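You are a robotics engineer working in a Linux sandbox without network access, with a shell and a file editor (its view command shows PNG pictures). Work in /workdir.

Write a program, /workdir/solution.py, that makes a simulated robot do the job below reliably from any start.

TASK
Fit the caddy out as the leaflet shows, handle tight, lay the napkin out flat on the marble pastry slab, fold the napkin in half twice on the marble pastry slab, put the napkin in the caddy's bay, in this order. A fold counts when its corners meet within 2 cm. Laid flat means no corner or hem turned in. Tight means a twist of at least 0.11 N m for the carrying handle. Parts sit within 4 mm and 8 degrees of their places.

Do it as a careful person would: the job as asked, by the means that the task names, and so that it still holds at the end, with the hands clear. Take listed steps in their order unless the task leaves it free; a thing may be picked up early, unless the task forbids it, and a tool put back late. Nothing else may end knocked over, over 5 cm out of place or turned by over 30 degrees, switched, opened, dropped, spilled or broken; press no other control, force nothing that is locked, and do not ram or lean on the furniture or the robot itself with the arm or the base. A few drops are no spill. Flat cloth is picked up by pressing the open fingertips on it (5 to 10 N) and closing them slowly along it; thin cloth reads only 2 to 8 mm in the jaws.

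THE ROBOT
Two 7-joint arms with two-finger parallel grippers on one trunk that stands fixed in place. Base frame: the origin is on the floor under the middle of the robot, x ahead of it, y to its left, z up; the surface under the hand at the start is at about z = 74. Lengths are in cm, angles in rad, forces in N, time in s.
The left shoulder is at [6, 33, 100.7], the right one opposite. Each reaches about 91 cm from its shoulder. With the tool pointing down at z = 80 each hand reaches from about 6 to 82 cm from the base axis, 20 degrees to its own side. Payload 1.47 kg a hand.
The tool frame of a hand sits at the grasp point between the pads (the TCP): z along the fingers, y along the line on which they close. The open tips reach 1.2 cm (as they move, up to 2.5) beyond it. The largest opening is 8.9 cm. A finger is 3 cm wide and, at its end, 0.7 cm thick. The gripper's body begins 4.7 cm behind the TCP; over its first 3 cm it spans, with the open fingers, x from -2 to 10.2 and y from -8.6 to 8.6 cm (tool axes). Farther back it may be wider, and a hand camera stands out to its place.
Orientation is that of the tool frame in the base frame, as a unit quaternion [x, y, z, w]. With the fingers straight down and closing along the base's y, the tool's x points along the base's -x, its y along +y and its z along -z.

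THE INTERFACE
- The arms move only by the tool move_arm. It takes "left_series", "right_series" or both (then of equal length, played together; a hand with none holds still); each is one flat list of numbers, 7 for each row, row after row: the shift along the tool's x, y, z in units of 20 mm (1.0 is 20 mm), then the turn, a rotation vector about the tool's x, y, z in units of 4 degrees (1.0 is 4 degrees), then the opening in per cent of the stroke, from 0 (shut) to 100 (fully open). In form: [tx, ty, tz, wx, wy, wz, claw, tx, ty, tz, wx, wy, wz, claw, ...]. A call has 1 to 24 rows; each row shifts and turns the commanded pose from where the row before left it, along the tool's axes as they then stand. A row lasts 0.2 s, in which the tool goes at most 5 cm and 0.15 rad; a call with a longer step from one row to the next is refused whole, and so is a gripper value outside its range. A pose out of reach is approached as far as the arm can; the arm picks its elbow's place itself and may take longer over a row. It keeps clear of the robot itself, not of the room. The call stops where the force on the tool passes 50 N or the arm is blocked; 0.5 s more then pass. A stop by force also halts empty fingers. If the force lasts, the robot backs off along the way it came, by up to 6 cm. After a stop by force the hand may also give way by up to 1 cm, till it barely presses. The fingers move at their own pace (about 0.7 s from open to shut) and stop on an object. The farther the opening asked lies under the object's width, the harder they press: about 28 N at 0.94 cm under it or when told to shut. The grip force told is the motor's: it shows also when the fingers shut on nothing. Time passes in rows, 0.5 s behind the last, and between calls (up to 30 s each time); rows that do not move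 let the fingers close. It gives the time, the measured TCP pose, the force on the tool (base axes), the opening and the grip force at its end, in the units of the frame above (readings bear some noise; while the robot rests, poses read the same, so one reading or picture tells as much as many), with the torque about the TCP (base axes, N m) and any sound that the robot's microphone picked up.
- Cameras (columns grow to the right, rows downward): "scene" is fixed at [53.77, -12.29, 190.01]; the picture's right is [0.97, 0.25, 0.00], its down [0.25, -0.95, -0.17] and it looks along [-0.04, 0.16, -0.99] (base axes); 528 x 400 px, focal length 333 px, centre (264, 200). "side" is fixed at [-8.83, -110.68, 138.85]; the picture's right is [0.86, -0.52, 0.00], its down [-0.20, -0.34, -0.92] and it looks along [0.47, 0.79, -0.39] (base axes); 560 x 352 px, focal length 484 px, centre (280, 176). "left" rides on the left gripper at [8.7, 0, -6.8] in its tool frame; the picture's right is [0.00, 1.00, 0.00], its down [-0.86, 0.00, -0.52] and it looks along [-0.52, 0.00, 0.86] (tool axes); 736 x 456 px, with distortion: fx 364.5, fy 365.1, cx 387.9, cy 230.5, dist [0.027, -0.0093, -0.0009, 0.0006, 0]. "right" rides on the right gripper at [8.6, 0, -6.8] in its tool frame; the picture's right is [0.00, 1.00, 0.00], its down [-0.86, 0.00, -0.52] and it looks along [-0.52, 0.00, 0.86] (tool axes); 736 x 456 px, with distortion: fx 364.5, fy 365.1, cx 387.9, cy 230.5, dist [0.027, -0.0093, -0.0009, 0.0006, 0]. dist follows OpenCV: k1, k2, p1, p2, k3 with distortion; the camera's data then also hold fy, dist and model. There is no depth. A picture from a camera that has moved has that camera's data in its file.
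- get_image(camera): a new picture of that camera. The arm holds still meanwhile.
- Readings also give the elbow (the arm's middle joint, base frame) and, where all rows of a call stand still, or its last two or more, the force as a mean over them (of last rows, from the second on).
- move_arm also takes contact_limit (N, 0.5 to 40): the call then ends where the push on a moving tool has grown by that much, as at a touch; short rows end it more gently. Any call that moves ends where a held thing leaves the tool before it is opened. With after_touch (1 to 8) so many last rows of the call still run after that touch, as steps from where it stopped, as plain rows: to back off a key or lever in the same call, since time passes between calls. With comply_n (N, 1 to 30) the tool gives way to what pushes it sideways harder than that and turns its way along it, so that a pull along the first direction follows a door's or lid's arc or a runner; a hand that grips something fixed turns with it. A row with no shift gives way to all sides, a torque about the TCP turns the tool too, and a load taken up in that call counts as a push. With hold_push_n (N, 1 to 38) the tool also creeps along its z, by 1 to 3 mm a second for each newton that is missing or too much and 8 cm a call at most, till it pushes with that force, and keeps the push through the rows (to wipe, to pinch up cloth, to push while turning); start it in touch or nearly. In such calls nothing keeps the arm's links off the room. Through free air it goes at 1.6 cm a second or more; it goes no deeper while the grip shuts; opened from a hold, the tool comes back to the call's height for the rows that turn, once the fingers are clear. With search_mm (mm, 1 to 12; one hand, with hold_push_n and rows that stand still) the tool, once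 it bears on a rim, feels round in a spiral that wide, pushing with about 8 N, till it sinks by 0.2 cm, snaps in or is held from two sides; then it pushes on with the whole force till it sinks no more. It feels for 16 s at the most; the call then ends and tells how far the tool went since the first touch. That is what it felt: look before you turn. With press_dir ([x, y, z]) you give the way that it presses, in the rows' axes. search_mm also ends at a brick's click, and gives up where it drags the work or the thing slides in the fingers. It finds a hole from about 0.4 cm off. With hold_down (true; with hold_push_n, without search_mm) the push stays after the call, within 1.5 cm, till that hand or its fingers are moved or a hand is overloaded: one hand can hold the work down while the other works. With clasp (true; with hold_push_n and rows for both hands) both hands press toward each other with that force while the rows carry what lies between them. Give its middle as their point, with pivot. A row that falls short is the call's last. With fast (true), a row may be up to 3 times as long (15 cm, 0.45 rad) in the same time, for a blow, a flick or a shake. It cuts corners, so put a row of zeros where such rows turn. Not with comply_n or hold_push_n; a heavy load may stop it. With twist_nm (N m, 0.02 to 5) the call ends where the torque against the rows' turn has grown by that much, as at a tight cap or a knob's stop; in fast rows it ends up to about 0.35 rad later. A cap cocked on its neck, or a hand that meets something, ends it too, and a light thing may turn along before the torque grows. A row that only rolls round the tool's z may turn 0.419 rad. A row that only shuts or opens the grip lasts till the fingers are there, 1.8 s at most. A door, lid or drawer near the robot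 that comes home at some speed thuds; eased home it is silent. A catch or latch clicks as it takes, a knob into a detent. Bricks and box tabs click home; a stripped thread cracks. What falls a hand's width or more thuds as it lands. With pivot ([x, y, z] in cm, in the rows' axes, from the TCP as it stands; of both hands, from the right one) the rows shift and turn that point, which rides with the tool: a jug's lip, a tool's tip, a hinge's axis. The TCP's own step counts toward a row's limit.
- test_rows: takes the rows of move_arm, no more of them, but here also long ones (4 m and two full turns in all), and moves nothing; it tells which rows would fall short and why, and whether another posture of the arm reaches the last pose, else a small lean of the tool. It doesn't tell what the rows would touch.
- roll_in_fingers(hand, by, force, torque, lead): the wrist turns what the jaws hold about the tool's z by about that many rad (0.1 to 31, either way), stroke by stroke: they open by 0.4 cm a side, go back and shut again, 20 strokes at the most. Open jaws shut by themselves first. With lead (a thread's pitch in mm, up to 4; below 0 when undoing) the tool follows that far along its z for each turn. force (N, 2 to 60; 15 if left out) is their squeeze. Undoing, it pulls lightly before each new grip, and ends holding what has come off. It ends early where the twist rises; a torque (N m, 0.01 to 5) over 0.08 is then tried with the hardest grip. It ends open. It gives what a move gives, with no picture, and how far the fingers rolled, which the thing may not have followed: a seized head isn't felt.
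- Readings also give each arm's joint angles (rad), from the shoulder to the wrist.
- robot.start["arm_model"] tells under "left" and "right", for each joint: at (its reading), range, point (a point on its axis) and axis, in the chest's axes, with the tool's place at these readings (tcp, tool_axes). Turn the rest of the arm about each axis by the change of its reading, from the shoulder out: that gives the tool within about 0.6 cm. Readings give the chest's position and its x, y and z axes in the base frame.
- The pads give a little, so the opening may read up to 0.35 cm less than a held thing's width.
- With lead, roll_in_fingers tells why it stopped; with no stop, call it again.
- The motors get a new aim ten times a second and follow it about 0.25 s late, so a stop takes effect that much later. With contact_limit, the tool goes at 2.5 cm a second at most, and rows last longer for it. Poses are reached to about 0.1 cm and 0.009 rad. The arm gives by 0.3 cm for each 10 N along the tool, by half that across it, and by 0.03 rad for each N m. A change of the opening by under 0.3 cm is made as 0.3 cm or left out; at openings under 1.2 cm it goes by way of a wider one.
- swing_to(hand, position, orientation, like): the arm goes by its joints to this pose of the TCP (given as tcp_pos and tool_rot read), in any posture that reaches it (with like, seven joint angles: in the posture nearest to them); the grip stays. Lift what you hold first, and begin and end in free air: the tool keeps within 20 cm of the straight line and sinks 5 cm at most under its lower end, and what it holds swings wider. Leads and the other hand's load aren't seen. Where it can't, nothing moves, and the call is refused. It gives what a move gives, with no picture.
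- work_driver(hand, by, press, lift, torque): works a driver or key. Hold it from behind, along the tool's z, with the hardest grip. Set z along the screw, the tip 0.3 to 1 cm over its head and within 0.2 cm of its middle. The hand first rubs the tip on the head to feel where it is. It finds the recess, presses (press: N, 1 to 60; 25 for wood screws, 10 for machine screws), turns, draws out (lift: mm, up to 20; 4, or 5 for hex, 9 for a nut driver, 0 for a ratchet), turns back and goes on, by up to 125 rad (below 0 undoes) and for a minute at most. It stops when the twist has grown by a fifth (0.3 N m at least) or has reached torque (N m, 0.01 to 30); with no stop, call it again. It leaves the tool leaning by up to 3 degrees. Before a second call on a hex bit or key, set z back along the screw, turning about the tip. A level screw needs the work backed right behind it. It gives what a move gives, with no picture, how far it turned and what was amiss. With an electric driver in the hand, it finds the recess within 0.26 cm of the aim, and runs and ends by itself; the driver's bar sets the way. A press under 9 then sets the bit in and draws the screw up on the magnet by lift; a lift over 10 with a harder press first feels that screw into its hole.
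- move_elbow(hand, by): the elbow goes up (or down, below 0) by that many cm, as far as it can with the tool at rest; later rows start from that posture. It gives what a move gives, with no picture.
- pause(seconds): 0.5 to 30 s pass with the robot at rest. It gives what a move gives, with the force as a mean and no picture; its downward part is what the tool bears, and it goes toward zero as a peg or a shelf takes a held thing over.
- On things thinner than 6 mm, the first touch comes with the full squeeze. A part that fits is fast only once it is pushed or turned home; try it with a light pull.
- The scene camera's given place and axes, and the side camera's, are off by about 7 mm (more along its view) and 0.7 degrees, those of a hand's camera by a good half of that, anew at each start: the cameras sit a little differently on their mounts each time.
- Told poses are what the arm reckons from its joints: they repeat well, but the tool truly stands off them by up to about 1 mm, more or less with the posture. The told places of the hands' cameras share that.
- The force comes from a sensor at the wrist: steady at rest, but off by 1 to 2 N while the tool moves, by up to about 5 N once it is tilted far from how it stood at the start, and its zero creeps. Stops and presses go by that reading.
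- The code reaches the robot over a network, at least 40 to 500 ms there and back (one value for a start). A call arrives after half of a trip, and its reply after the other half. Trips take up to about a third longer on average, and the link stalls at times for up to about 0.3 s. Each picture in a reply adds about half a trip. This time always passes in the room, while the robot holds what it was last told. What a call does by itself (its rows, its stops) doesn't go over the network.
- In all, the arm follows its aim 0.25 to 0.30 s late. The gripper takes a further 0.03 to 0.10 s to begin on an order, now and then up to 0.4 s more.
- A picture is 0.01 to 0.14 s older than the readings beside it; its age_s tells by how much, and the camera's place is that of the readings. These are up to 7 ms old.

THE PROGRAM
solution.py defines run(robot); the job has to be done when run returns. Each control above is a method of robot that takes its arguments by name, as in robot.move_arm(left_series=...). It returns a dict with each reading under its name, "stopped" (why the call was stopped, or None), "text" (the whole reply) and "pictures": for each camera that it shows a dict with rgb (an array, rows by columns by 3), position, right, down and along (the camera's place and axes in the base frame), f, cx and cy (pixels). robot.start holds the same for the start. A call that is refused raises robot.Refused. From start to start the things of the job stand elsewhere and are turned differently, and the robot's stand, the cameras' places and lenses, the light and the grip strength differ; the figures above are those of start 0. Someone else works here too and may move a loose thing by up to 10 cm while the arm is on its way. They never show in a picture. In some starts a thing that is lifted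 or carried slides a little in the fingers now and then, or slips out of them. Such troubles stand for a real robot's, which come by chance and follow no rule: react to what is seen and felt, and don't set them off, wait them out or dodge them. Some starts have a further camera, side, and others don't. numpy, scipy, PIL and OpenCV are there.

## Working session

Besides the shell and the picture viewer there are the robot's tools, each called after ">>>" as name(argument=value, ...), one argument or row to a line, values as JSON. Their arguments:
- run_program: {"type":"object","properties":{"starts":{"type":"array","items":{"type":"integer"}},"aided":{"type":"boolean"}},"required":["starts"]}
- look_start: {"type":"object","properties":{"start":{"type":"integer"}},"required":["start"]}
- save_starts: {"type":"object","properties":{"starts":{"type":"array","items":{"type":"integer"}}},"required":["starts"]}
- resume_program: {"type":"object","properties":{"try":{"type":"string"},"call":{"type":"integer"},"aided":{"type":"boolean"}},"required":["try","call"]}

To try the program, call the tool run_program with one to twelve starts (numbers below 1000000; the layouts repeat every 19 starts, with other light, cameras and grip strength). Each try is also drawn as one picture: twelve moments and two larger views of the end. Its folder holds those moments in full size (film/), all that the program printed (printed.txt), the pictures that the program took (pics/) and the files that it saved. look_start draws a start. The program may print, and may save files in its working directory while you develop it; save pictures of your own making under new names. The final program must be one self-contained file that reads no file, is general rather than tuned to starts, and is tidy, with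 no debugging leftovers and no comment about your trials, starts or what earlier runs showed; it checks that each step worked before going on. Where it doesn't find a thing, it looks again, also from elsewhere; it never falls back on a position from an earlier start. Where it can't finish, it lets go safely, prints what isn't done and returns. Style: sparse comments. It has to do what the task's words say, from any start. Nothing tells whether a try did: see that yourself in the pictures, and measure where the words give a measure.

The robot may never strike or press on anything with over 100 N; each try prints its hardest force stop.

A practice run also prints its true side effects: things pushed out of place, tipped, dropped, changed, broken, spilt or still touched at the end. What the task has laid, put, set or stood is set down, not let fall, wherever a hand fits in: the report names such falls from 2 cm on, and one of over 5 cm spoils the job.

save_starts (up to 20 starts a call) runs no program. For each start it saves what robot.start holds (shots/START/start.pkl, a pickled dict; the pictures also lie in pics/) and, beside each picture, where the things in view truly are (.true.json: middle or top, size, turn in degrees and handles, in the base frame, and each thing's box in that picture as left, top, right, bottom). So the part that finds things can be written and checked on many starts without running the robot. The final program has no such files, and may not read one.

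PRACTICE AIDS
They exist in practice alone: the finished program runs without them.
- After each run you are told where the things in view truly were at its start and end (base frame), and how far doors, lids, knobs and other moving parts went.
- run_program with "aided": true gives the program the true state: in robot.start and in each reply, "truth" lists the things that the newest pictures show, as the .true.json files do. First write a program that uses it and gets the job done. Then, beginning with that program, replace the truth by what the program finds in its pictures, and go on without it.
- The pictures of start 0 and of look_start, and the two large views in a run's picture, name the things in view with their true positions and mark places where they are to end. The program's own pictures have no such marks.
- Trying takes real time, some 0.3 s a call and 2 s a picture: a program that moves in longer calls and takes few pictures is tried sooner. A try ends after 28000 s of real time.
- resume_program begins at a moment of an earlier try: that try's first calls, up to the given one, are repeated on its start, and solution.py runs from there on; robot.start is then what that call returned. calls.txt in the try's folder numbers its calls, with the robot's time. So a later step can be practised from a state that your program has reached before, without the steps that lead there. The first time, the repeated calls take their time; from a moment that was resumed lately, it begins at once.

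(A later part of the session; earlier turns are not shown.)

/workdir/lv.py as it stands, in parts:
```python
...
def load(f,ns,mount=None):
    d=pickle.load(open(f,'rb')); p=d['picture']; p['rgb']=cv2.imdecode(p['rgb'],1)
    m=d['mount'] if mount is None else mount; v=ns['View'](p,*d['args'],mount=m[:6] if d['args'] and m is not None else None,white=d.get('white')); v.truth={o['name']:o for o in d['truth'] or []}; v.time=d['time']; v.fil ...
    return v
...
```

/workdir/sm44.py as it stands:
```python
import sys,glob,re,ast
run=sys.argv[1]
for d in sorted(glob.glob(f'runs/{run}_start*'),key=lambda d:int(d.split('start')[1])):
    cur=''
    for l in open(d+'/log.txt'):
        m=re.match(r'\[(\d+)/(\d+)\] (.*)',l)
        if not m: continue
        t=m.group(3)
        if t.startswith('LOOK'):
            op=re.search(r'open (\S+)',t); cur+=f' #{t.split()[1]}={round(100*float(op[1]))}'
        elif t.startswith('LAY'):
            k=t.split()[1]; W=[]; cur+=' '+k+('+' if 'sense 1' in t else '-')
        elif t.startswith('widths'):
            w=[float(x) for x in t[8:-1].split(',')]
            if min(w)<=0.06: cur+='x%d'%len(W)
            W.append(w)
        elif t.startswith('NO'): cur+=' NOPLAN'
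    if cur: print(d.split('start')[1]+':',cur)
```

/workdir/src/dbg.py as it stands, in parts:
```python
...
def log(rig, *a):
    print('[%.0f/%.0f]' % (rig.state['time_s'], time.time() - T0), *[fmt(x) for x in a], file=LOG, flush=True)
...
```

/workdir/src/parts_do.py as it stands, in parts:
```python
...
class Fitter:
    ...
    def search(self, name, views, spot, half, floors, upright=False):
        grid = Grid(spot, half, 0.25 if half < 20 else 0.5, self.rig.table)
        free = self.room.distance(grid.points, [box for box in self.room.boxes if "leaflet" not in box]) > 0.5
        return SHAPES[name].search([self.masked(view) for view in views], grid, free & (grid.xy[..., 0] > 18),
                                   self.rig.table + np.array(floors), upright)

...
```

```bash
cd /workdir; for s in 58 63 64 65 68; do echo == $s; grep -B3 -A2 "HALT " runs/061_start$s/log.txt | grep -v -E "LOOK|STAGE" | cut -c1-260; done; cat c13.py cv.py
```

```text
== 58
[146/376] LAY part [55.12, -30.39] -118 17.3 sense 1 ['right', 'left'] to [-9.14, -17.0] -90 lean [0.12, 0.24] [0.12, 0.42] best [15, 'part'] tag [3.4, 4.0, True, 0.02] cpu 3.02 tests [1, 1, 1]
[162/406]   ! left hand out of reach, approached as far as the arm can: row 19 (row 19: the arm would meet the other arm; short by 1.7 cm and 0.0 rad)
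   HALTED ('a pose is out of reach',)
[162/406] HALT a pose is out of reach
== 63
[318/939] widths [0.24, 0.19]
[321/955]   ! left hand out of reach, approached as far as the arm can: row 11 (row 11: joint 1 at its end (1 is at the shoulder); short by 1.6 cm and 0.035 rad)
   HALTED ('a pose is out of reach',)
[321/955] HALT a pose is out of reach
--
[368/1109] widths [0.19, 0.29]
[370/1119] widths [0.19, 0.24]
   HALTED ('a pose is out of reach',)
[374/1141] HALT a pose is out of reach
[379/1168]   ! stopped in row 20 (left hand): the held thing left the tool; the commanded pose is now the measured one
   HALTED ('stopped in row 20 (left hand): the held thing left the tool; the commanded pose is now the measured one',)
== 64
[782/2392] widths [0.29]
[792/2443]   ! right hand out of reach, approached as far as the arm can: row 7 (row 7: joint 1 at its end (1 is at the shoulder); short by 1.7 cm and 0.017 rad)
   HALTED ('a pose is out of reach',)
[792/2443] HALT a pose is out of reach
--
[833/2599] widths [0.19]
[835/2609]   ! right hand out of reach, approached as far as the arm can: row 5 (row 5: joint 1 at its end (1 is at the shoulder); short by 0.9 cm and 0.0 rad)
   HALTED ('a pose is out of reach',)
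[835/2609] HALT a pose is out of reach
Traceback (most recent call last):
== 65
[364/1024] widths [0.16, 0.16]
[370/1051]   ! left hand out of reach, approached as far as the arm can: row 4 (row 4: joint 1 at its end (1 is at the shoulder); short by 0.8 cm and 0.0 rad)
   HALTED ('a pose is out of reach',)
[370/1051] HALT a pose is out of reach
== 68
[267/782] LAY part [49.33, -34.31] -140 20.34 sense -1 ['right', 'left'] to [-8.65, 19.99] 90 lean [0.12, 0.02] [0.1, 0.23] best [19, 'part'] tag [3.4, 4.0, True, 0.02] cpu 0.8 tests [1]
[277/796]   ! left hand out of reach, approached as far as the arm can: row 19 (row 19: the arm would meet the other arm; short by 3.5 cm and 0.052 rad)
   HALTED ('a pose is out of reach',)
[277/796] HALT a pose is out of reach
--
[424/1291] widths [0.23, 0.15]
[431/1324]   ! left hand out of reach, approached as far as the arm can: row 1 (row 1: the arm would meet the other arm; short by 2.6 cm and 0.017 rad)
   HALTED ('a pose is out of reach',)
[431/1324] HALT a pose is out of reach
# raw crops: c13.py RUN COLS start:k ...
from lv import *
ns=lib('core'); globals().update(ns)
run=sys.argv[1]; N=int(sys.argv[2]); ims=[];lab=[]; W=1800//N; H=float(os.environ.get('CROP',21))
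for a in sys.argv[3:]:
    s,ks=a.split(':')
    for k in ks.split(','):
        v=load(glob.glob(f'runs/{run}_start{s}/view_{int(k):03d}_*.pkl')[0],ns); n=v.truth['napkin']; q=np.array(n['own_corners'])
        g=Grid(n['centre'],H,2*H/W,74.2); im=np.ascontiguousarray(v.sample(v.rgb,g.points))
        im=top(im)
        for i,p in enumerate(q):
            c=g.cell(p); c=(int(im.shape[1]-1-c[1]),int(im.shape[0]-1-c[0])); cv2.circle(im,c,2,(0,0,255),-1); cv2.putText(im,'%d:%.1f'%(i,p[2]-74),(c[0]-18,c[1]-6),0,0.45,(255,0,0),1)
        ims.append(im[:W,:W]); lab.append(f"{s}#{k} {n['lies_open']} top{n['top_z']-74:.1f}")
mont(ims,N,'/tmp/a.png',lab)
"""python cv.py RUN cols scale start:k,k : raw pictures with true corners"""
import sys; from lv import *
ns=lib('core'); ims=[];L=[]
for a in sys.argv[4:]:
    s,ks=a.split(':')
    for k in ks.split(','):
        v=load(glob.glob(f'runs/{sys.argv[1]}*_start{s}/view_{int(k):03d}_*.pkl')[0],ns); im=v.rgb[:,:,::-1].copy()
        if 'napkin' in v.truth:
            for q in v.truth['napkin']['own_corners']:
                p=v.project(np.array(q)); 
                if abs(p).max()<2000: cv2.circle(im,tuple(int(t) for t in p),3,(0,0,255),1)
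        ims.append(im[:400,100:700]); L.append(f'{s}#{k}')
mont(ims,int(sys.argv[2]),'/tmp/a.png',L,float(sys.argv[3]))
```

```bash
cd /workdir; for s in 60 61 65 68 63; do echo == $s; grep -E "LAY (tip|part|hem)|widths" runs/061_start$s/log.txt | cut -c1-190 | awk '{ if ($2=="widths") printf " %s%s", $3,$4; else printf "\n%s", $0 }' | sed -e "s/'best.*tag//; s/lean.*tag//; s/cpu.*tests//" ; echo; done | cut -c1-200
```

```text
== 60

[49/82] LAY tip [74.77, -33.41] -16 0.0 sense 1 ['right'] to [16.15, -14.12] -45  [8.1, 4.6, False, 0.0]  [1, 1] [0.24] [0.24] [0.24]
[90/225] LAY tip [66.35, -30.77] 66 0.0 sense -1 ['right'] to [16.15, -14.12] -45  [8.1, 4.6, False, 0.0]  [1, 1] [0.32] [0.24] [0.24]
[131/347] LAY tip [47.88, -27.8] 126 0.0 sense -1 ['right'] to [16.15, -14.12] -45  [8.1, 4.6, False, 0.0]  [1] [0.08] [0.03]
[159/421] LAY tip [47.87, -26.62] 131 0.0 sense -1 ['right'] to [16.15, -14.12] -45  [8.1, 4.6, False, 0.0]  [1, 1, 1, 1] [0.13] [0.13] [0.08]
[198/501] LAY tip [44.57, -19.22] -157 0.0 sense -1 ['right'] to [16.15, -14.12] -45  [8.1, 4.6, False, 0.0]  [1, 1] [0.4] [0.4] [0.4]
[237/652] LAY tip [68.4, -29.42] 148 0.0 sense -1 ['right'] to [16.15, -14.12] -45  [8.1, 4.6, False, 0.0]  [1, 1] [0.4] [0.32] [0.32]
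[273/789] LAY tip [55.34, -33.21] 125 0.0 sense -1 ['right'] to [16.15, -14.12] -45  [8.1, 4.6, False, 0.0]  [1, 1] [0.45] [0.19] [0.19]
[311/970] LAY tip [60.6, -27.65] 92 0.0 sense 1 ['right'] to [25.5, -2.84] -15  [8.1, 4.6, False, 0.0]  [1] [0.13] [0.13] [0.0]
[353/1097] LAY tip [43.74, -15.77] 67 0.0 sense 1 ['right'] to [25.5, -2.84] -15  [8.1, 4.6, False, 0.0]  [1] [0.67] [0.48] [0.45]
[394/1249] LAY tip [78.58, -34.38] 16 0.0 sense 1 ['right'] to [25.5, -2.84] -15  [8.1, 4.6, False, 0.0]  [1, 1] [0.51] [0.48] [0.48]
[438/1420] LAY tip [64.16, -22.8] 147 0.0 sense -1 ['right'] to [25.5, -2.84] -15  [8.1, 4.6, False, 0.0]  [1] [0.0]
[466/1497] LAY tip [77.26, -32.22] -38 0.0 sense 1 ['right'] to [16.15, -14.12] -45  [8.1, 4.6, False, 0.0]  [1] [0.48] [0.35] [0.35]
[505/1640] LAY tip [68.97, -44.19] -94 0.0 sense -1 ['right'] to [25.5, -2.84] -15  [8.1, 4.6, False, 0.0]  [1] [0.32] [0.32] [0.29]
[539/1819] LAY tip [77.9, -32.6] -35 0.0 sense 1 ['right'] to [16.15, -14.12] -45  [8.1, 4.6, False, 0.0]  [1, 1] [0.29] [0.29] [0.29]
[579/1981] LAY part [56.42, -28.81] 168 8.93 sense 1 ['right', 'left'] to [-12.32, -13.01] -90  [3.4, 4.0, True, 0.02]  [1] [0.35,0.32] [0.19,0.19] [0.19,0.19]
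== 61

[47/79] LAY tip [75.49, -33.92] 64 0.0 sense -1 ['right'] to [16.18, -14.1] -45  [8.1, 4.6, False, 0.0]  [1, 1] [0.76] [0.2] [0.2]
[87/216] LAY part [52.28, -35.38] -157 13.52 sense -1 ['right', 'left'] to [-13.08, 16.98] 90  [3.4, 4.0, True, 0.02]  [1, 1 [0.43,0.2] [0.2,0.2] [0.2,0.2]
[128/339] LAY hem [33.92, -24.58] 174 27.72 sense 1 ['right', 'left'] to [-17.0, 2.46] -180  [3.4, 4.0, True, 0.02]  [1] [0.2,0.32] [0.2,0.2] [0.2,0.2] [0.32,0.36] [0.2,0.2] [0.2,0.2]
[244/642] LAY hem [42.41, -29.66] 180 24.0 sense 1 ['right', 'left'] to [-14.8, 0.47] -180  [5.6, 4.0, False, 0.0]  [1, 1] [0.2,0.2] [0.2,0.2] [0.2,0.2]
[292/830] LAY tip [38.14, -40.76] -144 0.0 sense 1 ['right'] to [16.18, -14.1] -45  [8.1, 4.6, False, 0.0]  [1] [0.13] [0.13] [0.08]
[328/949] LAY tip [68.63, -41.78] -8 0.0 sense 1 ['right'] to [16.18, -14.1] -45  [8.1, 4.6, False, 0.0]  [1, 1, 1] [0.15] [0.15] [0.15]
[361/1068] LAY tip [66.01, -45.16] -108 0.0 sense 1 ['right'] to [16.18, -14.1] -45  [8.1, 4.6, False, 0.0]  [1] [0.28] [0.28] [0.28]
[394/1177] LAY tip [58.6, -24.31] 82 0.0 sense -1 ['right'] to [16.18, -14.1] -45  [8.1, 4.6, False, 0.0]  [1] [0.52] [0.36] [0.36]
[431/1313] LAY tip [54.04, -29.08] 153 0.0 sense 1 ['right'] to [-19.8, -17.46] -120  [8.1, 4.6, False, 0.0]  [1] [0.2] [0.2] [0.2]
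[468/1428] LAY tip [41.26, -26.88] 114 0.0 sense -1 ['right'] to [16.18, -14.1] -45  [8.1, 4.6, False, 0.0]  [1, 1, 1] [0.2] [0.2] [0.2]
[500/1512] LAY tip [67.82, -44.97] 17 0.0 sense -1 ['right'] to [-16.8, -17.46] -120  [8.1, 4.6, False, 0.0]  [1, 1] [0.48] [0.41] [0.41]
[542/1652] LAY tip [49.6, -20.48] 53 0.0 sense 1 ['right'] to [16.18, -14.1] -45  [8.1, 4.6, False, 0.0]  [1, 1] [0.0]
[571/1733] LAY tip [51.08, -19.05] 57 0.0 sense -1 ['right'] to [16.18, -14.1] -45  [8.1, 4.6, False, 0.0]  [1, 1] [0.13] [0.13] [0.08]
[603/1855] LAY tip [47.1, -25.67] 149 0.0 sense -1 ['right'] to [16.18, -14.1] -45  [8.1, 4.6, False, 0.0]  [1] [0.15] [0.15] [0.15]
== 65

[49/78] LAY tip [78.29, -15.12] 97 0.0 sense -1 ['right'] to [5.65, -16.82] -60  [6.5, 4.6, False, 0.0]  [1, 1, 1] [0.2] [0.2] [0.2]
[85/201] LAY part [57.25, -32.13] 28 24.45 sense 1 ['left', 'right'] to [-2.42, 19.0] 90  [3.4, 4.0, True, 0.02]  [1] [0.59,0.23] [0.23,0.23] [0.23,0.23]
[126/336] LAY part [53.17, -6.23] 91 22.85 sense 1 ['left', 'right'] to [-1.63, 19.0] 90  [3.4, 4.0, True, 0.02]  [1] [0.35,0.66] [0.35,0.23] [0.31,0.23]
[170/472] LAY part [47.35, -19.63] -155 8.92 sense -1 ['right', 'left'] to [-13.34, 19.0] 90  [3.4, 4.0, True, 0.02]  [1] [0.2,0.31] [0.2,0.2] [0.2,0.2]
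[208/594] LAY part [47.25, -11.44] 1 10.98 sense 1 ['left', 'right'] to [4.31, 19.0] 90  [3.4, 4.0, True, 0.02]  [1, 1] [0.43,0.2] [0.47,0.2] [0.43,0.2]
[246/687] LAY part [51.4, -24.11] 178 16.73 sense -1 ['right', 'left'] to [1.44, 19.0] 90  [3.4, 4.0, True, 0.02]  [1, 1, 1] [0.2,0.16] [0.2,0.16] [0.2,0.16]
[284/811] LAY hem [64.01, -17.8] 5 27.51 sense -1 ['left', 'right'] to [-15.0, 0.5] 180  [3.4, 4.0, True, 0.02]  [1, 1] [0.23,0.23] [0.23,0.23] [0.23,0.23] [0.16,0.16] [0.16,0.16]
[400/1136] LAY tip [37.85, -41.8] -83 0.0 sense 1 ['right'] to [5.65, -16.82] -60  [6.5, 4.6, False, 0.0]  [1, 1] [0.2] [0.2] [0.16]
[439/1254] LAY tip [49.97, -18.15] 172 0.0 sense -1 ['right'] to [5.65, -16.82] -60  [6.5, 4.6, False, 0.0]  [1] [0.39] [0.16] [0.16]
[477/1383] LAY tip [38.18, -24.5] -169 0.0 sense 1 ['right'] to [-18.65, -16.81] -120  [6.5, 4.6, False, 0.0]  [1] [0.2] [0.2] [0.2]
[509/1488] LAY tip [36.3, -34.58] 159 0.0 sense -1 ['right'] to [5.65, -16.82] -60  [6.5, 4.6, False, 0.0]  [1] [0.59] [0.2] [0.2]
[545/1606] LAY tip [48.59, -21.24] -172 0.0 sense -1 ['right'] to [5.65, -16.82] -60  [6.5, 4.6, False, 0.0]  [1] [0.62] [0.27] [0.27]
[582/1764] LAY tip [39.88, -27.18] 137 0.0 sense -1 ['right'] to [5.65, -16.82] -60  [6.5, 4.6, False, 0.0]  [1] [0.16] [0.16] [0.16]
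[612/1884] LAY part [56.38, -35.0] 43 11.52 sense -1 ['left', 'right'] to [-16.75, -2.25] 165  [3.4, 4.0, True, 0.02]  [1] [0.47,0.27] [0.23,0.16] [0.2,0.16]
== 68

[47/79] LAY tip [72.66, -38.97] -68 0.0 sense 1 ['right'] to [5.68, -16.8] -60  [6.5, 4.6, False, 0.0]  [1] [0.19] [0.19] [0.19]
[83/200] LAY part [46.15, -19.67] 74 9.92 sense 1 ['left', 'right'] to [-13.86, 19.99] 90  [3.4, 4.0, True, 0.02]  [1, 1, 1, [0.08,1.06] [0.04,1.06]
[122/283] LAY tip [51.24, -22.12] 52 0.0 sense -1 ['right'] to [5.68, -16.8] -60  [6.5, 4.6, False, 0.0]  [1] [0.19] [0.19] [0.19]
[155/394] LAY tip [49.39, -28.57] 161 0.0 sense 1 ['right'] to [-18.62, -16.83] -120  [6.5, 4.6, False, 0.0]  [1] [0.57] [0.23] [0.19]
[196/539] LAY tip [40.02, -24.09] 142 0.0 sense 1 ['right'] to [-18.62, -16.83] -120  [6.5, 4.6, False, 0.0]  [1] [0.3] [0.23] [0.23]
[237/674] LAY tip [31.89, -41.56] 149 0.0 sense -1 ['right'] to [5.68, -16.8] -60  [6.5, 4.6, False, 0.0]  [1] [0.15] [0.15] [0.15]
[267/782] LAY part [49.33, -34.31] -140 20.34 sense -1 ['right', 'left'] to [-8.65, 19.99] 90  [3.4, 4.0, True, 0.02]  [1]
[285/811] LAY tip [43.5, -27.54] 177 0.0 sense -1 ['right'] to [5.68, -16.8] -60  [6.5, 4.6, False, 0.0]  [1] [0.3] [0.23] [0.23]
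[323/952] LAY tip [60.86, -43.37] -15 0.0 sense 1 ['right'] to [5.68, -16.8] -60  [6.5, 4.6, False, 0.0]  [1] [0.53] [0.19] [0.19]
[359/1131] LAY part [50.93, -22.14] 163 9.72 sense 1 ['right', 'left'] to [-11.1, -12.12] -105  [3.4, 4.0, True, 0.02]  ['le [0.19,0.19] [0.19,0.19] [0.19,0.19]
[404/1243] LAY part [46.1, -26.3] 155 19.26 sense 1 ['right', 'left'] to [-6.48, -13.34] -105  [3.4, 4.0, True, 0.02]  ['left [0.23,0.57] [0.23,0.15]
[461/1434] LAY tip [53.25, -13.34] -120 0.0 sense 1 ['right'] to [5.68, -16.8] -60  [6.5, 4.6, False, 0.0]  [1, 1, 1, 1, 1] [0.53] [0.19] [0.19]
[497/1587] LAY tip [55.46, -26.53] 94 0.0 sense -1 ['right'] to [5.68, -16.8] -60  [6.5, 4.6, False, 0.0]  [1, 1, 1, 1] [0.11] [0.08] [0.08]
[528/1698] LAY tip [42.79, -17.53] 133 0.0 sense -1 ['right'] to [5.68, -16.8] -60  [6.5, 4.6, False, 0.0]  [1, 1, 1, 1] [0.23] [0.19] [0.19]
[563/1835] LAY part [50.7, -39.2] -126 20.64 sense -1 ['right', 'left'] to [-8.5, 19.99] 90  [3.4, 4.0, True, 0.02]  [1, 1] [0.87,0.3] [0.27,0.23] [0.27,0.23]
[604/1996] LAY hem [34.99, -21.62] 180 26.36 sense 1 ['right', 'left'] to [-17.0, -2.52] -180  [3.4, 4.0, True, 0.02]  [1] [0.19,0.23] [0.19,0.23] [0.19,0.23]
== 63

[58/93] LAY tip [55.6, -26.82] 96 0.0 sense -1 ['right'] to [6.3, -15.74] -62  [8.1, 4.6, False, 0.0]  [1, 1, 1] [0.72] [0.55] [0.53]
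[103/280] LAY tip [51.52, -29.09] 148 0.0 sense -1 ['right'] to [6.3, -15.74] -62  [8.1, 4.6, False, 0.0]  [1] [0.41] [0.19] [0.19]
[144/442] LAY part [41.99, -21.52] -139 8.69 sense 1 ['right', 'left'] to [-8.87, -15.69] -92  [3.4, 4.0, True, 0.02]  ['left [1.15,0.43] [1.08,0.24] [0.19,0.24]
[194/615] LAY part [33.9, -18.67] 151 12.62 sense 1 ['right', 'left'] to [-8.04, -10.12] -107  [3.4, 4.0, True, 0.02]  [1] [0.77,0.24] [0.24,0.19] [0.24,0.24]
[240/733] LAY part [38.04, -15.03] 156 23.64 sense 1 ['right', 'left'] to [-2.77, -11.71] -107  [3.4, 4.0, True, 0.02]  [1] [0.24,0.24] [0.24,0.24] [0.24,0.24]
[295/896] LAY hem [38.64, -17.45] 162 28.6 sense 1 ['right', 'left'] to [-11.59, 0.84] 178  [5.8, 5.0, True, 0.0]  [1, 1, 1] [0.24,0.31] [0.24,0.19]
[350/1062] LAY part [58.08, -10.49] -175 11.3 sense 1 ['right', 'left'] to [-7.56, -15.73] -92  [3.4, 4.0, True, 0.02]  ['lef [0.19,0.29] [0.19,0.24]
[418/1288] LAY tip [43.74, -1.28] -97 0.0 sense 1 ['right'] to [6.3, -15.74] -62  [8.1, 4.6, False, 0.0]  [1] [0.77] [0.48] [0.48]
[457/1474] LAY tip [52.69, -24.47] 141 0.0 sense -1 ['right'] to [6.3, -15.74] -62  [8.1, 4.6, False, 0.0]  [1] [0.67] [0.29] [0.29]
[496/1629] LAY tip [44.79, -24.0] 80 0.0 sense -1 ['right'] to [6.3, -15.74] -62  [8.1, 4.6, False, 0.0]  [1, 1, 1] [0.29] [0.24] [0.24]
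[536/1788] LAY tip [33.36, -19.04] -175 0.0 sense -1 ['right'] to [6.3, -15.74] -62  [8.1, 4.6, False, 0.0]  [1, 1, 1] [0.24] [0.24] [0.24]
[580/1972] LAY tip [33.23, -17.73] 110 0.0 sense -1 ['right'] to [6.3, -15.74] -62  [8.1, 4.6, False, 0.0]  [1] [0.12] [0.12] [0.07]
[615/2364] LAY part [43.37, -20.3] -152 15.95 sense 1 ['right', 'left'] to [-10.98, -7.65] -122  [3.4, 4.0, True, 0.02]  ['l [0.65,0.29] [0.19,0.24] [0.19,0.24]
```

```bash
cd /workdir; python3 sm44.py 044 2>&1 | cut -c1-330; CROP=28 python3 c13.py 061 6 60:10,11,12,14,15,16 61:21,24,25,26,27,28 65:20,21,22,23,24,25 68:11,12,13,15,17,18
```

```text
57:  #10=31 tip+ #11=29 tip+ #12=31 part+ #13=58 part+ #14=72 hem+x0 #15=72 hem+ #16=97 hem-x0 #17=98 fold-x0 #18=92 hem+x0 #19=97 hem+x0 #20=96 hem- #21=90 hem- #22=96 fold-x0 #23=93 hem+ #24=97 hem+ #25=96 fold-x1
58:  #10=26 tip+ #11=57 part- #12=57 part- #13=57 part+ #14=57 tip+ #15=68 part-x0 #16=67 part- #17=60 hem- #18=84 hem+x0 #19=93 hem+x0 #20=93 hem-x1 #21=91 hem+ #22=98 hem+ #23=98 hem+x2 #24=97 hem+ #25=98 hem+x0
59:  #10=26 tip- #11=30 part+ #12=42 part-x0 #13=43 tip+ #14=32 part- #15=67 part+x0 #16=66 part-x0 #17=68 part+ #18=87 hem+ #19=98 hem+x0 #20=98 hem+ #21=97 hem- #22=98 hem+x0 #23=98 hem+ #24=98 hem- #25=89 hem+
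60:  #10=26 tip+ #11=56 tip- #12=59 part+ #13=80 hem+x2 #14=100 hem+x0 #16=98 hem+x0 #17=97 hem+ #18=98 fold- #19=43 tip+ #20=50 tip+ #21=48 tip-x0 #22=49 tip+ #23=36 tip+ #24=33 tip+ #25=24 tip- #26=38 tip-
61:  #10=27 tip- #11=40 part-x0 #12=41 part+ #13=84 hem+x0 #14=85 hem+ #15=98 fold-x0 #16=96 hem- #17=87 hem+x0 #18=88 hem- #19=100 fold- #20=51 fold- #21=26 stow+ #22=26 stow+ #23=20 tip-x0 #24=21 tip+ #25=42 tip-
64:  #10=28 tip- #11=37 part- #12=55 part- #13=98 hem+x0 #14=98 hem+ #15=97 hem+ #17=97 hem+ #19=99 hem+ #20=98 hem+ #22=99 hem+x2 #23=38 tip- #24=46 tip+ #25=27 tip- #26=35 tip-x0 #27=35 tip- #28=35 tip-
66:  #10=27 tip+ #11=56 part+ #12=67 hem+x0 #13=68 hem+ #15=98 hem+ #17=98 hem+ #19=97 hem+ #21=99 hem+ #23=99 hem+ #24=98 hem- #25=90 hem+ #26=88 hem-x0 #27=88 hem+ #28=88 hem+ #29=88 hem+x1 #30=79 tip-
67:  #10=27 tip+ #11=57 tip- #12=55 part- #13=80 hem+x0 #14=79 hem-x0 #15=81 hem- #16=96 hem+ #17=94 hem-x1 #18=92 hem+ #19=98 hem- #20=99 fold-x0 #21=97 fold- #22=50 fold- #23=26 stow+x0 #24=26 stow+x0 #25=26 stow+x0
68:  #10=26 tip- #11=34 hem+ #13=52 part-x0 #14=51 part-x2 #15=43 hem+x0 #16=41 tip- #17=42 tip- #18=49 part- #19=86 hem+ #20=86 hem+ #21=86 hem+x0 #22=86 part-x0 #23=83 part+ #25=96 hem+ #26=98 hem+ #27=98 hem+
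69:  #10=26 tip+ #11=52 part-x0 #12=54 part-x0 #13=55 part+x0 #14=55 tip- #15=55 tip+ #16=58 tip+ #17=65 part- #18=78 hem+x0 #19=76 hem- #20=98 hem-x1 #22=98 hem+ #23=98 hem+ #24=100 hem- #25=100 hem+x0 #26=98 hem-x0
71:  #10=28 tip+ #12=40 tip-x0 #13=41 tip- #14=33 tip- #15=44 tip- #17=45 tip+ #18=43 part- #19=72 part- #20=70 hem+x0 #21=71 hem- #22=88 hem-x0 #23=89 hem-x0 #24=90 hem+x0 #25=88 hem-x0 #26=88 hem- #27=98 hem+x0
72:  #10=27 tip+x1 #11=28 tip+ #12=32 tip- #13=39 tip- #14=37 tip- #15=31 tip- #16=50 hem- #17=88 hem+ #19=97 fold-x1 #20=94 hem+ #21=95 hem+ #22=95 hem- #23=97 fold- #24=97 fold- #26=97 hem+ #27=98 fold-
```

View /tmp/a.png

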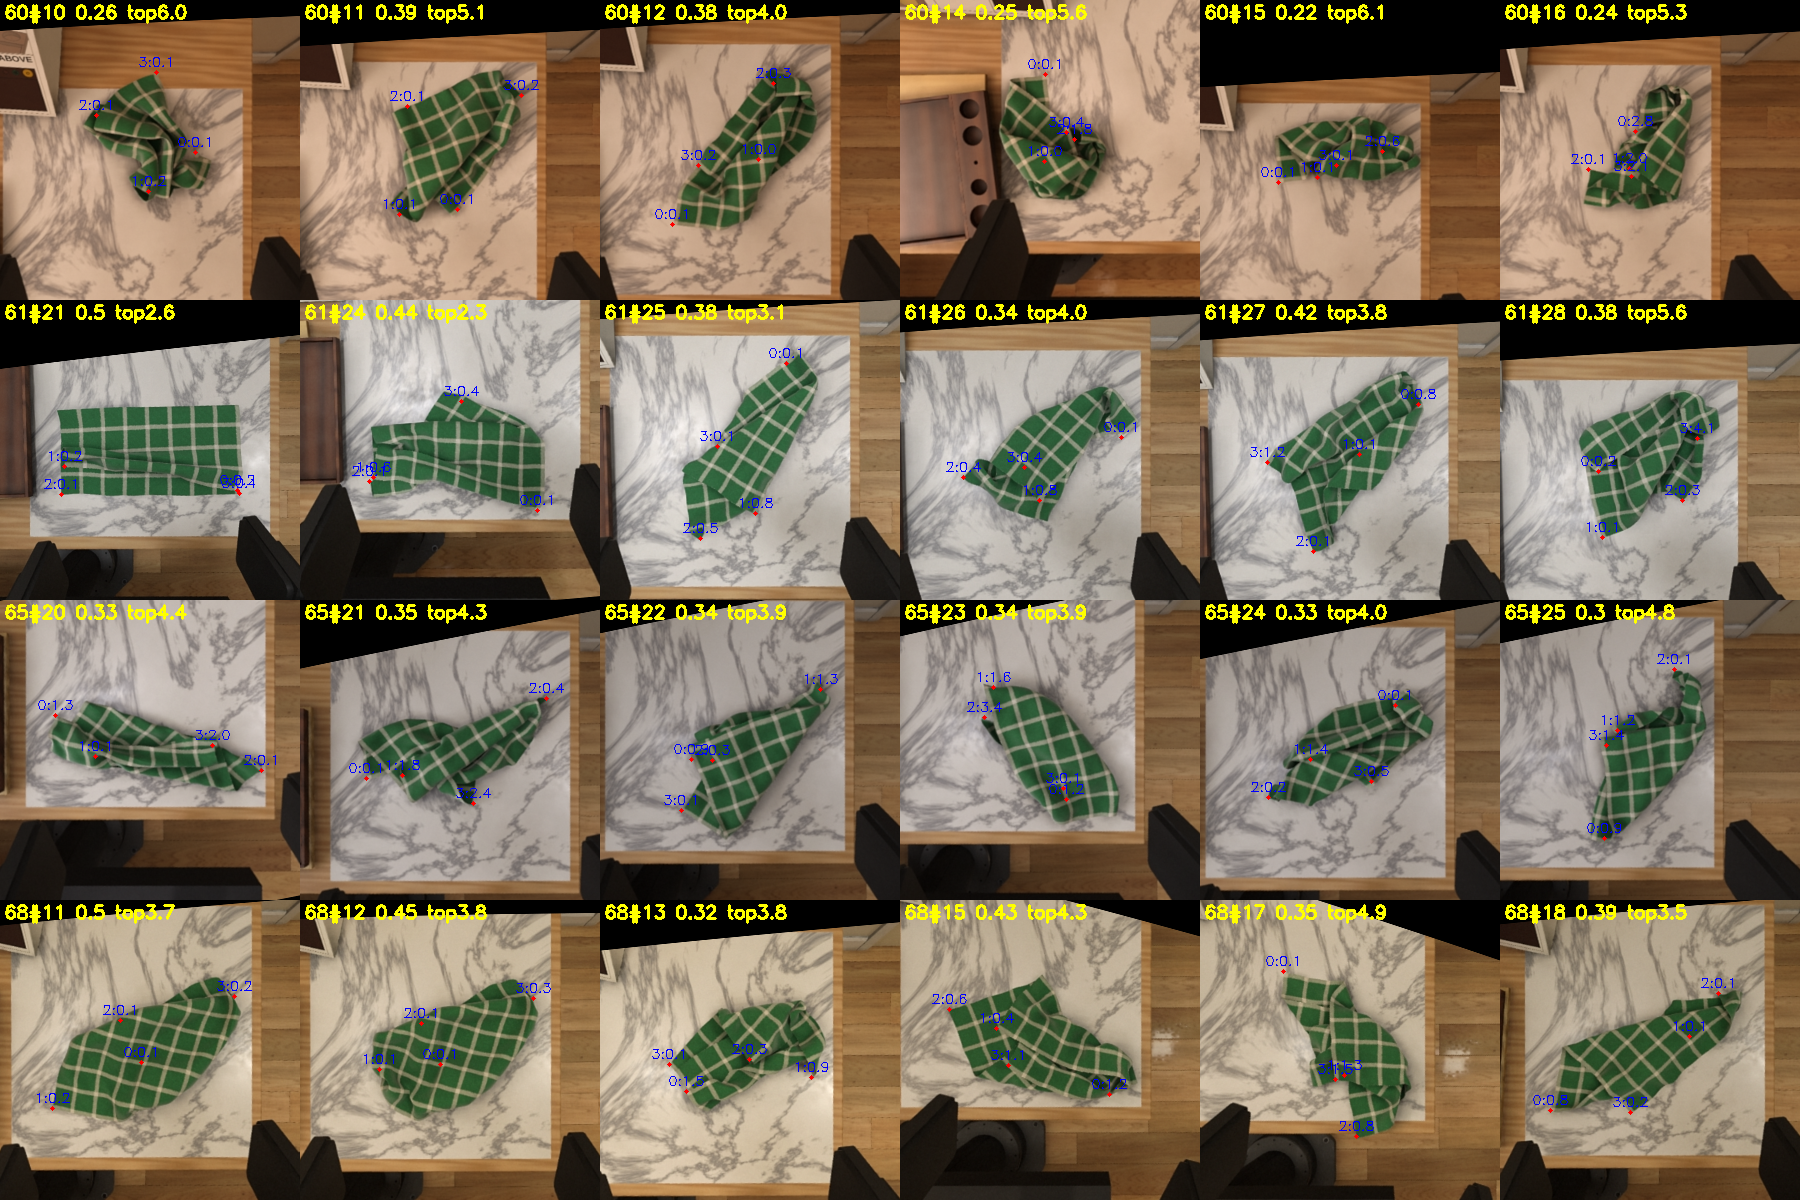

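```bash
cd /workdir; cat > c17.py <<'E'
import sys,glob,re,ast,pickle,numpy as np
run=sys.argv[1]
def corners(d,k):
    v=pickle.load(open(glob.glob(f'{d}/view_{k:03d}_*.pkl')[0],'rb'))
    for o in v['truth']:
        if o['name']=='napkin': return np.array(o['own_corners'])
for d in sorted(glob.glob(f'runs/{run}_start*')):
    k=None; lay=None
    for l in open(d+'/log.txt'):
        m=re.search(r'LOOK (\d+) open (\S+)',l)
        if m: k=int(m[1]); op=m[2]
        m=re.search(r"LAY (hem|half) (\[.*?\]) (-?\d+) (\S+) sense (-?\d) (\[.*?\]) to (\[.*?\]) (-?\d+) lean (\[.*?\]) (\[.*?\]).*tag \[(.*?),",l)
        if m:
            lay=m; q=corners(d,k); a=np.radians(int(m[3])); c=np.array(ast.literal_eval(m[2])); loc=(q[:,:2]-c)@np.array([[np.cos(a),np.sin(a)],[-np.sin(a),np.cos(a)]]).T
            o=np.argsort(loc[:,0]); o=[i for p in (o[:2],o[2:]) for i in sorted(p,key=lambda i:loc[i,1])]; loc=loc[o]; z=q[o,2]-74; first=True
        if lay and ('HEM' in l or 'RELEASED' in l and ' hem ' in l) and first:
            r=np.array(ast.literal_eval(l[l.index('[['):])); 
            r=r[[i for p in ((0,1),(2,3)) for i in sorted(p,key=lambda i:r[i,1])]]
            s=int(lay[5]); first=False
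            print(d[-2:],lay[1],s,lay[11],'op',op,'ang',lay[3],'>',lay[8],'before: trail y %.1f skew %.1f | held y %.1f skew %.1f'%(loc[:2,1].mean(),loc[1,0]-loc[0,0],loc[2:,1].mean(),loc[3,0]-loc[2,0]),'|| after: trail x %.1f y %.1f skew %.1f w %.1f'%(r[:2,0].mean(),s*r[:2,1].mean(),s*(r[1,0]-r[0,0]),r[1,1]-r[0,1]),'held',r[2:].tolist() if lay[1]=='hem' else '')
E
python3 c17.py 061; grep -h "RELEASED.* hem " runs/061_start*/log.txt | awk '{print $5,$6,$13,$14,$15,$16,$17,$18}' | paste - - | head -0; CROP=22 python3 c13.py 061 5 57:24 58:22 59:23 61:21 64:34 66:22 67:22,31,34 64:42
```

```text
57 hem 1 5.8 op 0.87 ang -90 > -90 before: trail y 3.6 skew -0.8 | held y 1.3 skew 2.4 || after: trail x -32.9 y -0.1 skew 0.5 w 31.8 held [[-2.8, -13.5, 0.1], [-0.9, 16.5, 0.1]]
57 hem -1 3.4 op 0.99 ang -1 > -180 before: trail y 0.9 skew -2.1 | held y 0.0 skew -0.9 || after: trail x -31.6 y 0.7 skew -1.9 w 31.4 held [[-0.5, -15.5, 1.7], [-0.6, 16.2, 1.3]]
57 half 1 5.8 op 0.99 ang -178 > -180 before: trail y 0.0 skew 0.9 | held y 0.0 skew 0.3 || after: trail x -0.5 y -1.0 skew -2.1 w 31.4 held 
57 hem 1 5.6 op 0.52 ang -175 > -180 before: trail y -0.2 skew 0.3 | held y 0.1 skew -1.8 || after: trail x -10.1 y -5.5 skew -15.1 w 20.2 held [[0.2, 13.4, 4.7], [-1.3, 13.6, 2.6]]
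57 hem 1 3.4 op 0.92 ang 178 > -180 before: trail y 1.7 skew 1.5 | held y 0.4 skew -0.5 || after: trail x -32.0 y 2.1 skew -0.2 w 32.5 held [[-0.1, -15.8, 0.1], [-0.2, 15.5, 1.6]]
58 hem -1 3.4 op 0.66 ang 85 > -90 before: trail y 8.3 skew -24.6 | held y -0.4 skew 0.4 || after: trail x -31.8 y 0.7 skew 2.1 w 33.0 held [[2.2, -16.0, 0.7], [0.1, 17.3, 1.5]]
58 half 1 3.4 op 0.99 ang -178 > -180 before: trail y -0.1 skew -0.1 | held y 0.0 skew 0.2 || after: trail x 1.8 y -0.5 skew 0.4 w 33.2 held 
59 hem 1 3.4 op 0.74 ang -179 > 180 before: trail y -3.3 skew -4.4 | held y -0.4 skew 2.4 || after: trail x -32.4 y -2.2 skew 2.4 w 31.5 held [[-0.5, -18.2, 1.5], [0.2, 14.7, 0.1]]
59 half 1 6.0 op 0.98 ang 178 > 180 before: trail y -1.1 skew 0.2 | held y 0.2 skew -0.0 || after: trail x 0.2 y -2.2 skew -2.6 w 32.7 held 
59 hem 1 5.6 op 0.52 ang -175 > 180 before: trail y 0.1 skew 3.7 | held y 0.0 skew -1.4 || after: trail x -12.9 y 5.2 skew 19.6 w 21.4 held [[-2.6, -16.5, 0.1], [-0.0, 15.7, 1.1]]
59 hem 1 3.4 op 0.67 ang -175 > 180 before: trail y -2.2 skew -11.8 | held y 0.0 skew 1.3 || after: trail x -30.2 y 0.9 skew 7.8 w 25.1 held [[-1.5, -14.8, 1.2], [-1.6, 17.6, 2.0]]
59 hem -1 3.4 op 0.79 ang 85 > -90 before: trail y 1.7 skew -6.9 | held y -0.2 skew 0.3 || after: trail x -32.9 y 0.4 skew -0.2 w 32.4 held [[0.2, -15.5, 0.1], [-0.2, 16.4, 1.5]]
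61 hem 1 3.4 op 0.72 ang 174 > -180 before: trail y -0.2 skew -14.5 | held y 0.6 skew 1.2 || after: trail x -32.1 y -0.3 skew 1.5 w 31.4 held [[0.2, -15.9, 0.2], [-0.0, 17.1, 0.1]]
61 half 1 5.8 op 0.98 ang -180 > -180 before: trail y -0.3 skew 0.2 | held y 0.1 skew -0.2 || after: trail x 0.9 y -1.8 skew 2.2 w 32.7 held 
61 hem 1 5.6 op 0.5 ang 180 > -180 before: trail y 0.0 skew 4.4 | held y -0.1 skew -0.1 || after: trail x -11.2 y -7.7 skew -13.0 w 16.5 held [[-2.2, -16.6, 0.1], [-2.3, 16.7, 0.1]]
62 hem 1 3.4 op 0.94 ang -178 > -180 before: trail y 1.1 skew -3.7 | held y 0.1 skew 2.1 || after: trail x -31.9 y 0.8 skew -0.6 w 29.8 held [[-0.8, -16.4, 1.3], [-0.2, 15.8, 0.1]]
62 hem -1 3.4 op 0.98 ang -91 > 90 before: trail y -0.7 skew 1.7 | held y -0.3 skew -0.5 || after: trail x -33.1 y -3.3 skew -1.3 w 32.2 held [[-1.9, -16.2, 0.1], [0.1, 17.1, 1.4]]
62 hem 1 5.8 op 1.0 ang 177 > -180 before: trail y 0.7 skew 2.1 | held y 0.4 skew 0.6 || after: trail x -32.8 y 0.1 skew 1.3 w 32.4 held [[-1.1, -16.2, 0.2], [-2.0, 16.9, 0.1]]
64 hem 1 5.8 op 0.88 ang -96 > 180 before: trail y -6.4 skew 1.7 | held y -1.0 skew -0.2 || after: trail x -31.2 y -3.8 skew -3.9 w 32.3 held [[-0.2, -16.9, 0.2], [-0.9, 13.9, 1.2]]
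64 hem 1 3.4 op 0.93 ang 173 > 180 before: trail y -1.6 skew -2.8 | held y 0.7 skew -0.7 || after: trail x -33.0 y -0.2 skew -0.3 w 32.6 held [[-1.2, -15.9, 0.1], [-0.1, 15.7, 0.8]]
64 hem 1 3.4 op 0.95 ang -2 > 0 before: trail y -1.2 skew 0.0 | held y -0.4 skew -0.6 || after: trail x -32.9 y -0.3 skew 0.6 w 33.0 held [[-0.2, -16.7, 0.1], [0.1, 15.8, 0.7]]
64 half 1 5.8 op 0.99 ang -1 > 0 before: trail y -0.5 skew 0.0 | held y 0.0 skew -0.2 || after: trail x 0.9 y -0.3 skew -0.7 w 32.6 held 
65 hem -1 3.4 op 0.72 ang 5 > 180 before: trail y 0.5 skew -2.1 | held y -0.0 skew -0.3 || after: trail x -31.5 y 0.3 skew 0.2 w 32.7 held [[-4.6, -15.0, 2.6], [-3.6, 15.8, 0.2]]
66 hem 1 3.4 op 0.76 ang -176 > 180 before: trail y -1.3 skew -3.2 | held y 0.0 skew 1.0 || after: trail x -32.5 y -0.5 skew 0.4 w 33.0 held [[0.1, -15.8, 1.5], [0.2, 16.6, 0.2]]
66 half 1 6.0 op 0.98 ang -180 > 180 before: trail y -0.3 skew 0.4 | held y 0.3 skew -0.1 || after: trail x -0.8 y -3.2 skew -2.5 w 32.0 held 
66 hem 1 5.6 op 0.55 ang -179 > 180 before: trail y 1.2 skew -2.7 | held y -0.2 skew -0.3 || after: trail x -20.9 y 5.7 skew -11.9 w 0.4 held [[-3.0, -13.2, 0.3], [0.7, 14.9, 0.1]]
67 hem 1 6.0 op 0.88 ang -174 > 180 before: trail y 2.3 skew 3.3 | held y -0.9 skew -2.2 || after: trail x -33.5 y 1.8 skew 0.1 w 33.1 held [[-2.9, -15.9, 0.1], [-3.3, 14.6, 1.5]]
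67 half 1 3.4 op 0.97 ang 179 > 180 before: trail y 1.0 skew -0.3 | held y -0.6 skew -1.0 || after: trail x 1.1 y 1.1 skew -0.6 w 33.1 held 
67 hem 1 5.6 op 0.5 ang -177 > 180 before: trail y -16.5 skew 1.8 | held y 16.1 skew 0.0 || after: trail x -30.5 y 3.0 skew 2.3 w 33.3 held [[0.9, -15.4, 0.1], [1.0, 14.3, 0.2]]
67 half 1 5.8 op 0.98 ang 176 > 180 before: trail y 0.3 skew 0.1 | held y -0.1 skew 0.1 || after: trail x 0.1 y 0.0 skew 0.3 w 33.3 held 
67 hem -1 3.4 op 0.73 ang 98 > 180 before: trail y -2.9 skew 18.0 | held y 0.0 skew 0.1 || after: trail x -31.8 y 1.4 skew -1.4 w 31.8 held [[-5.8, -16.1, 1.8], [-5.1, 16.8, 0.4]]
68 hem 1 3.4 op 0.69 ang 180 > -180 before: trail y -4.9 skew 1.8 | held y 0.4 skew 1.6 || after: trail x -31.2 y -0.1 skew 2.5 w 32.5 held [[-1.4, -14.8, 2.6], [-0.8, 15.5, 0.1]]
```

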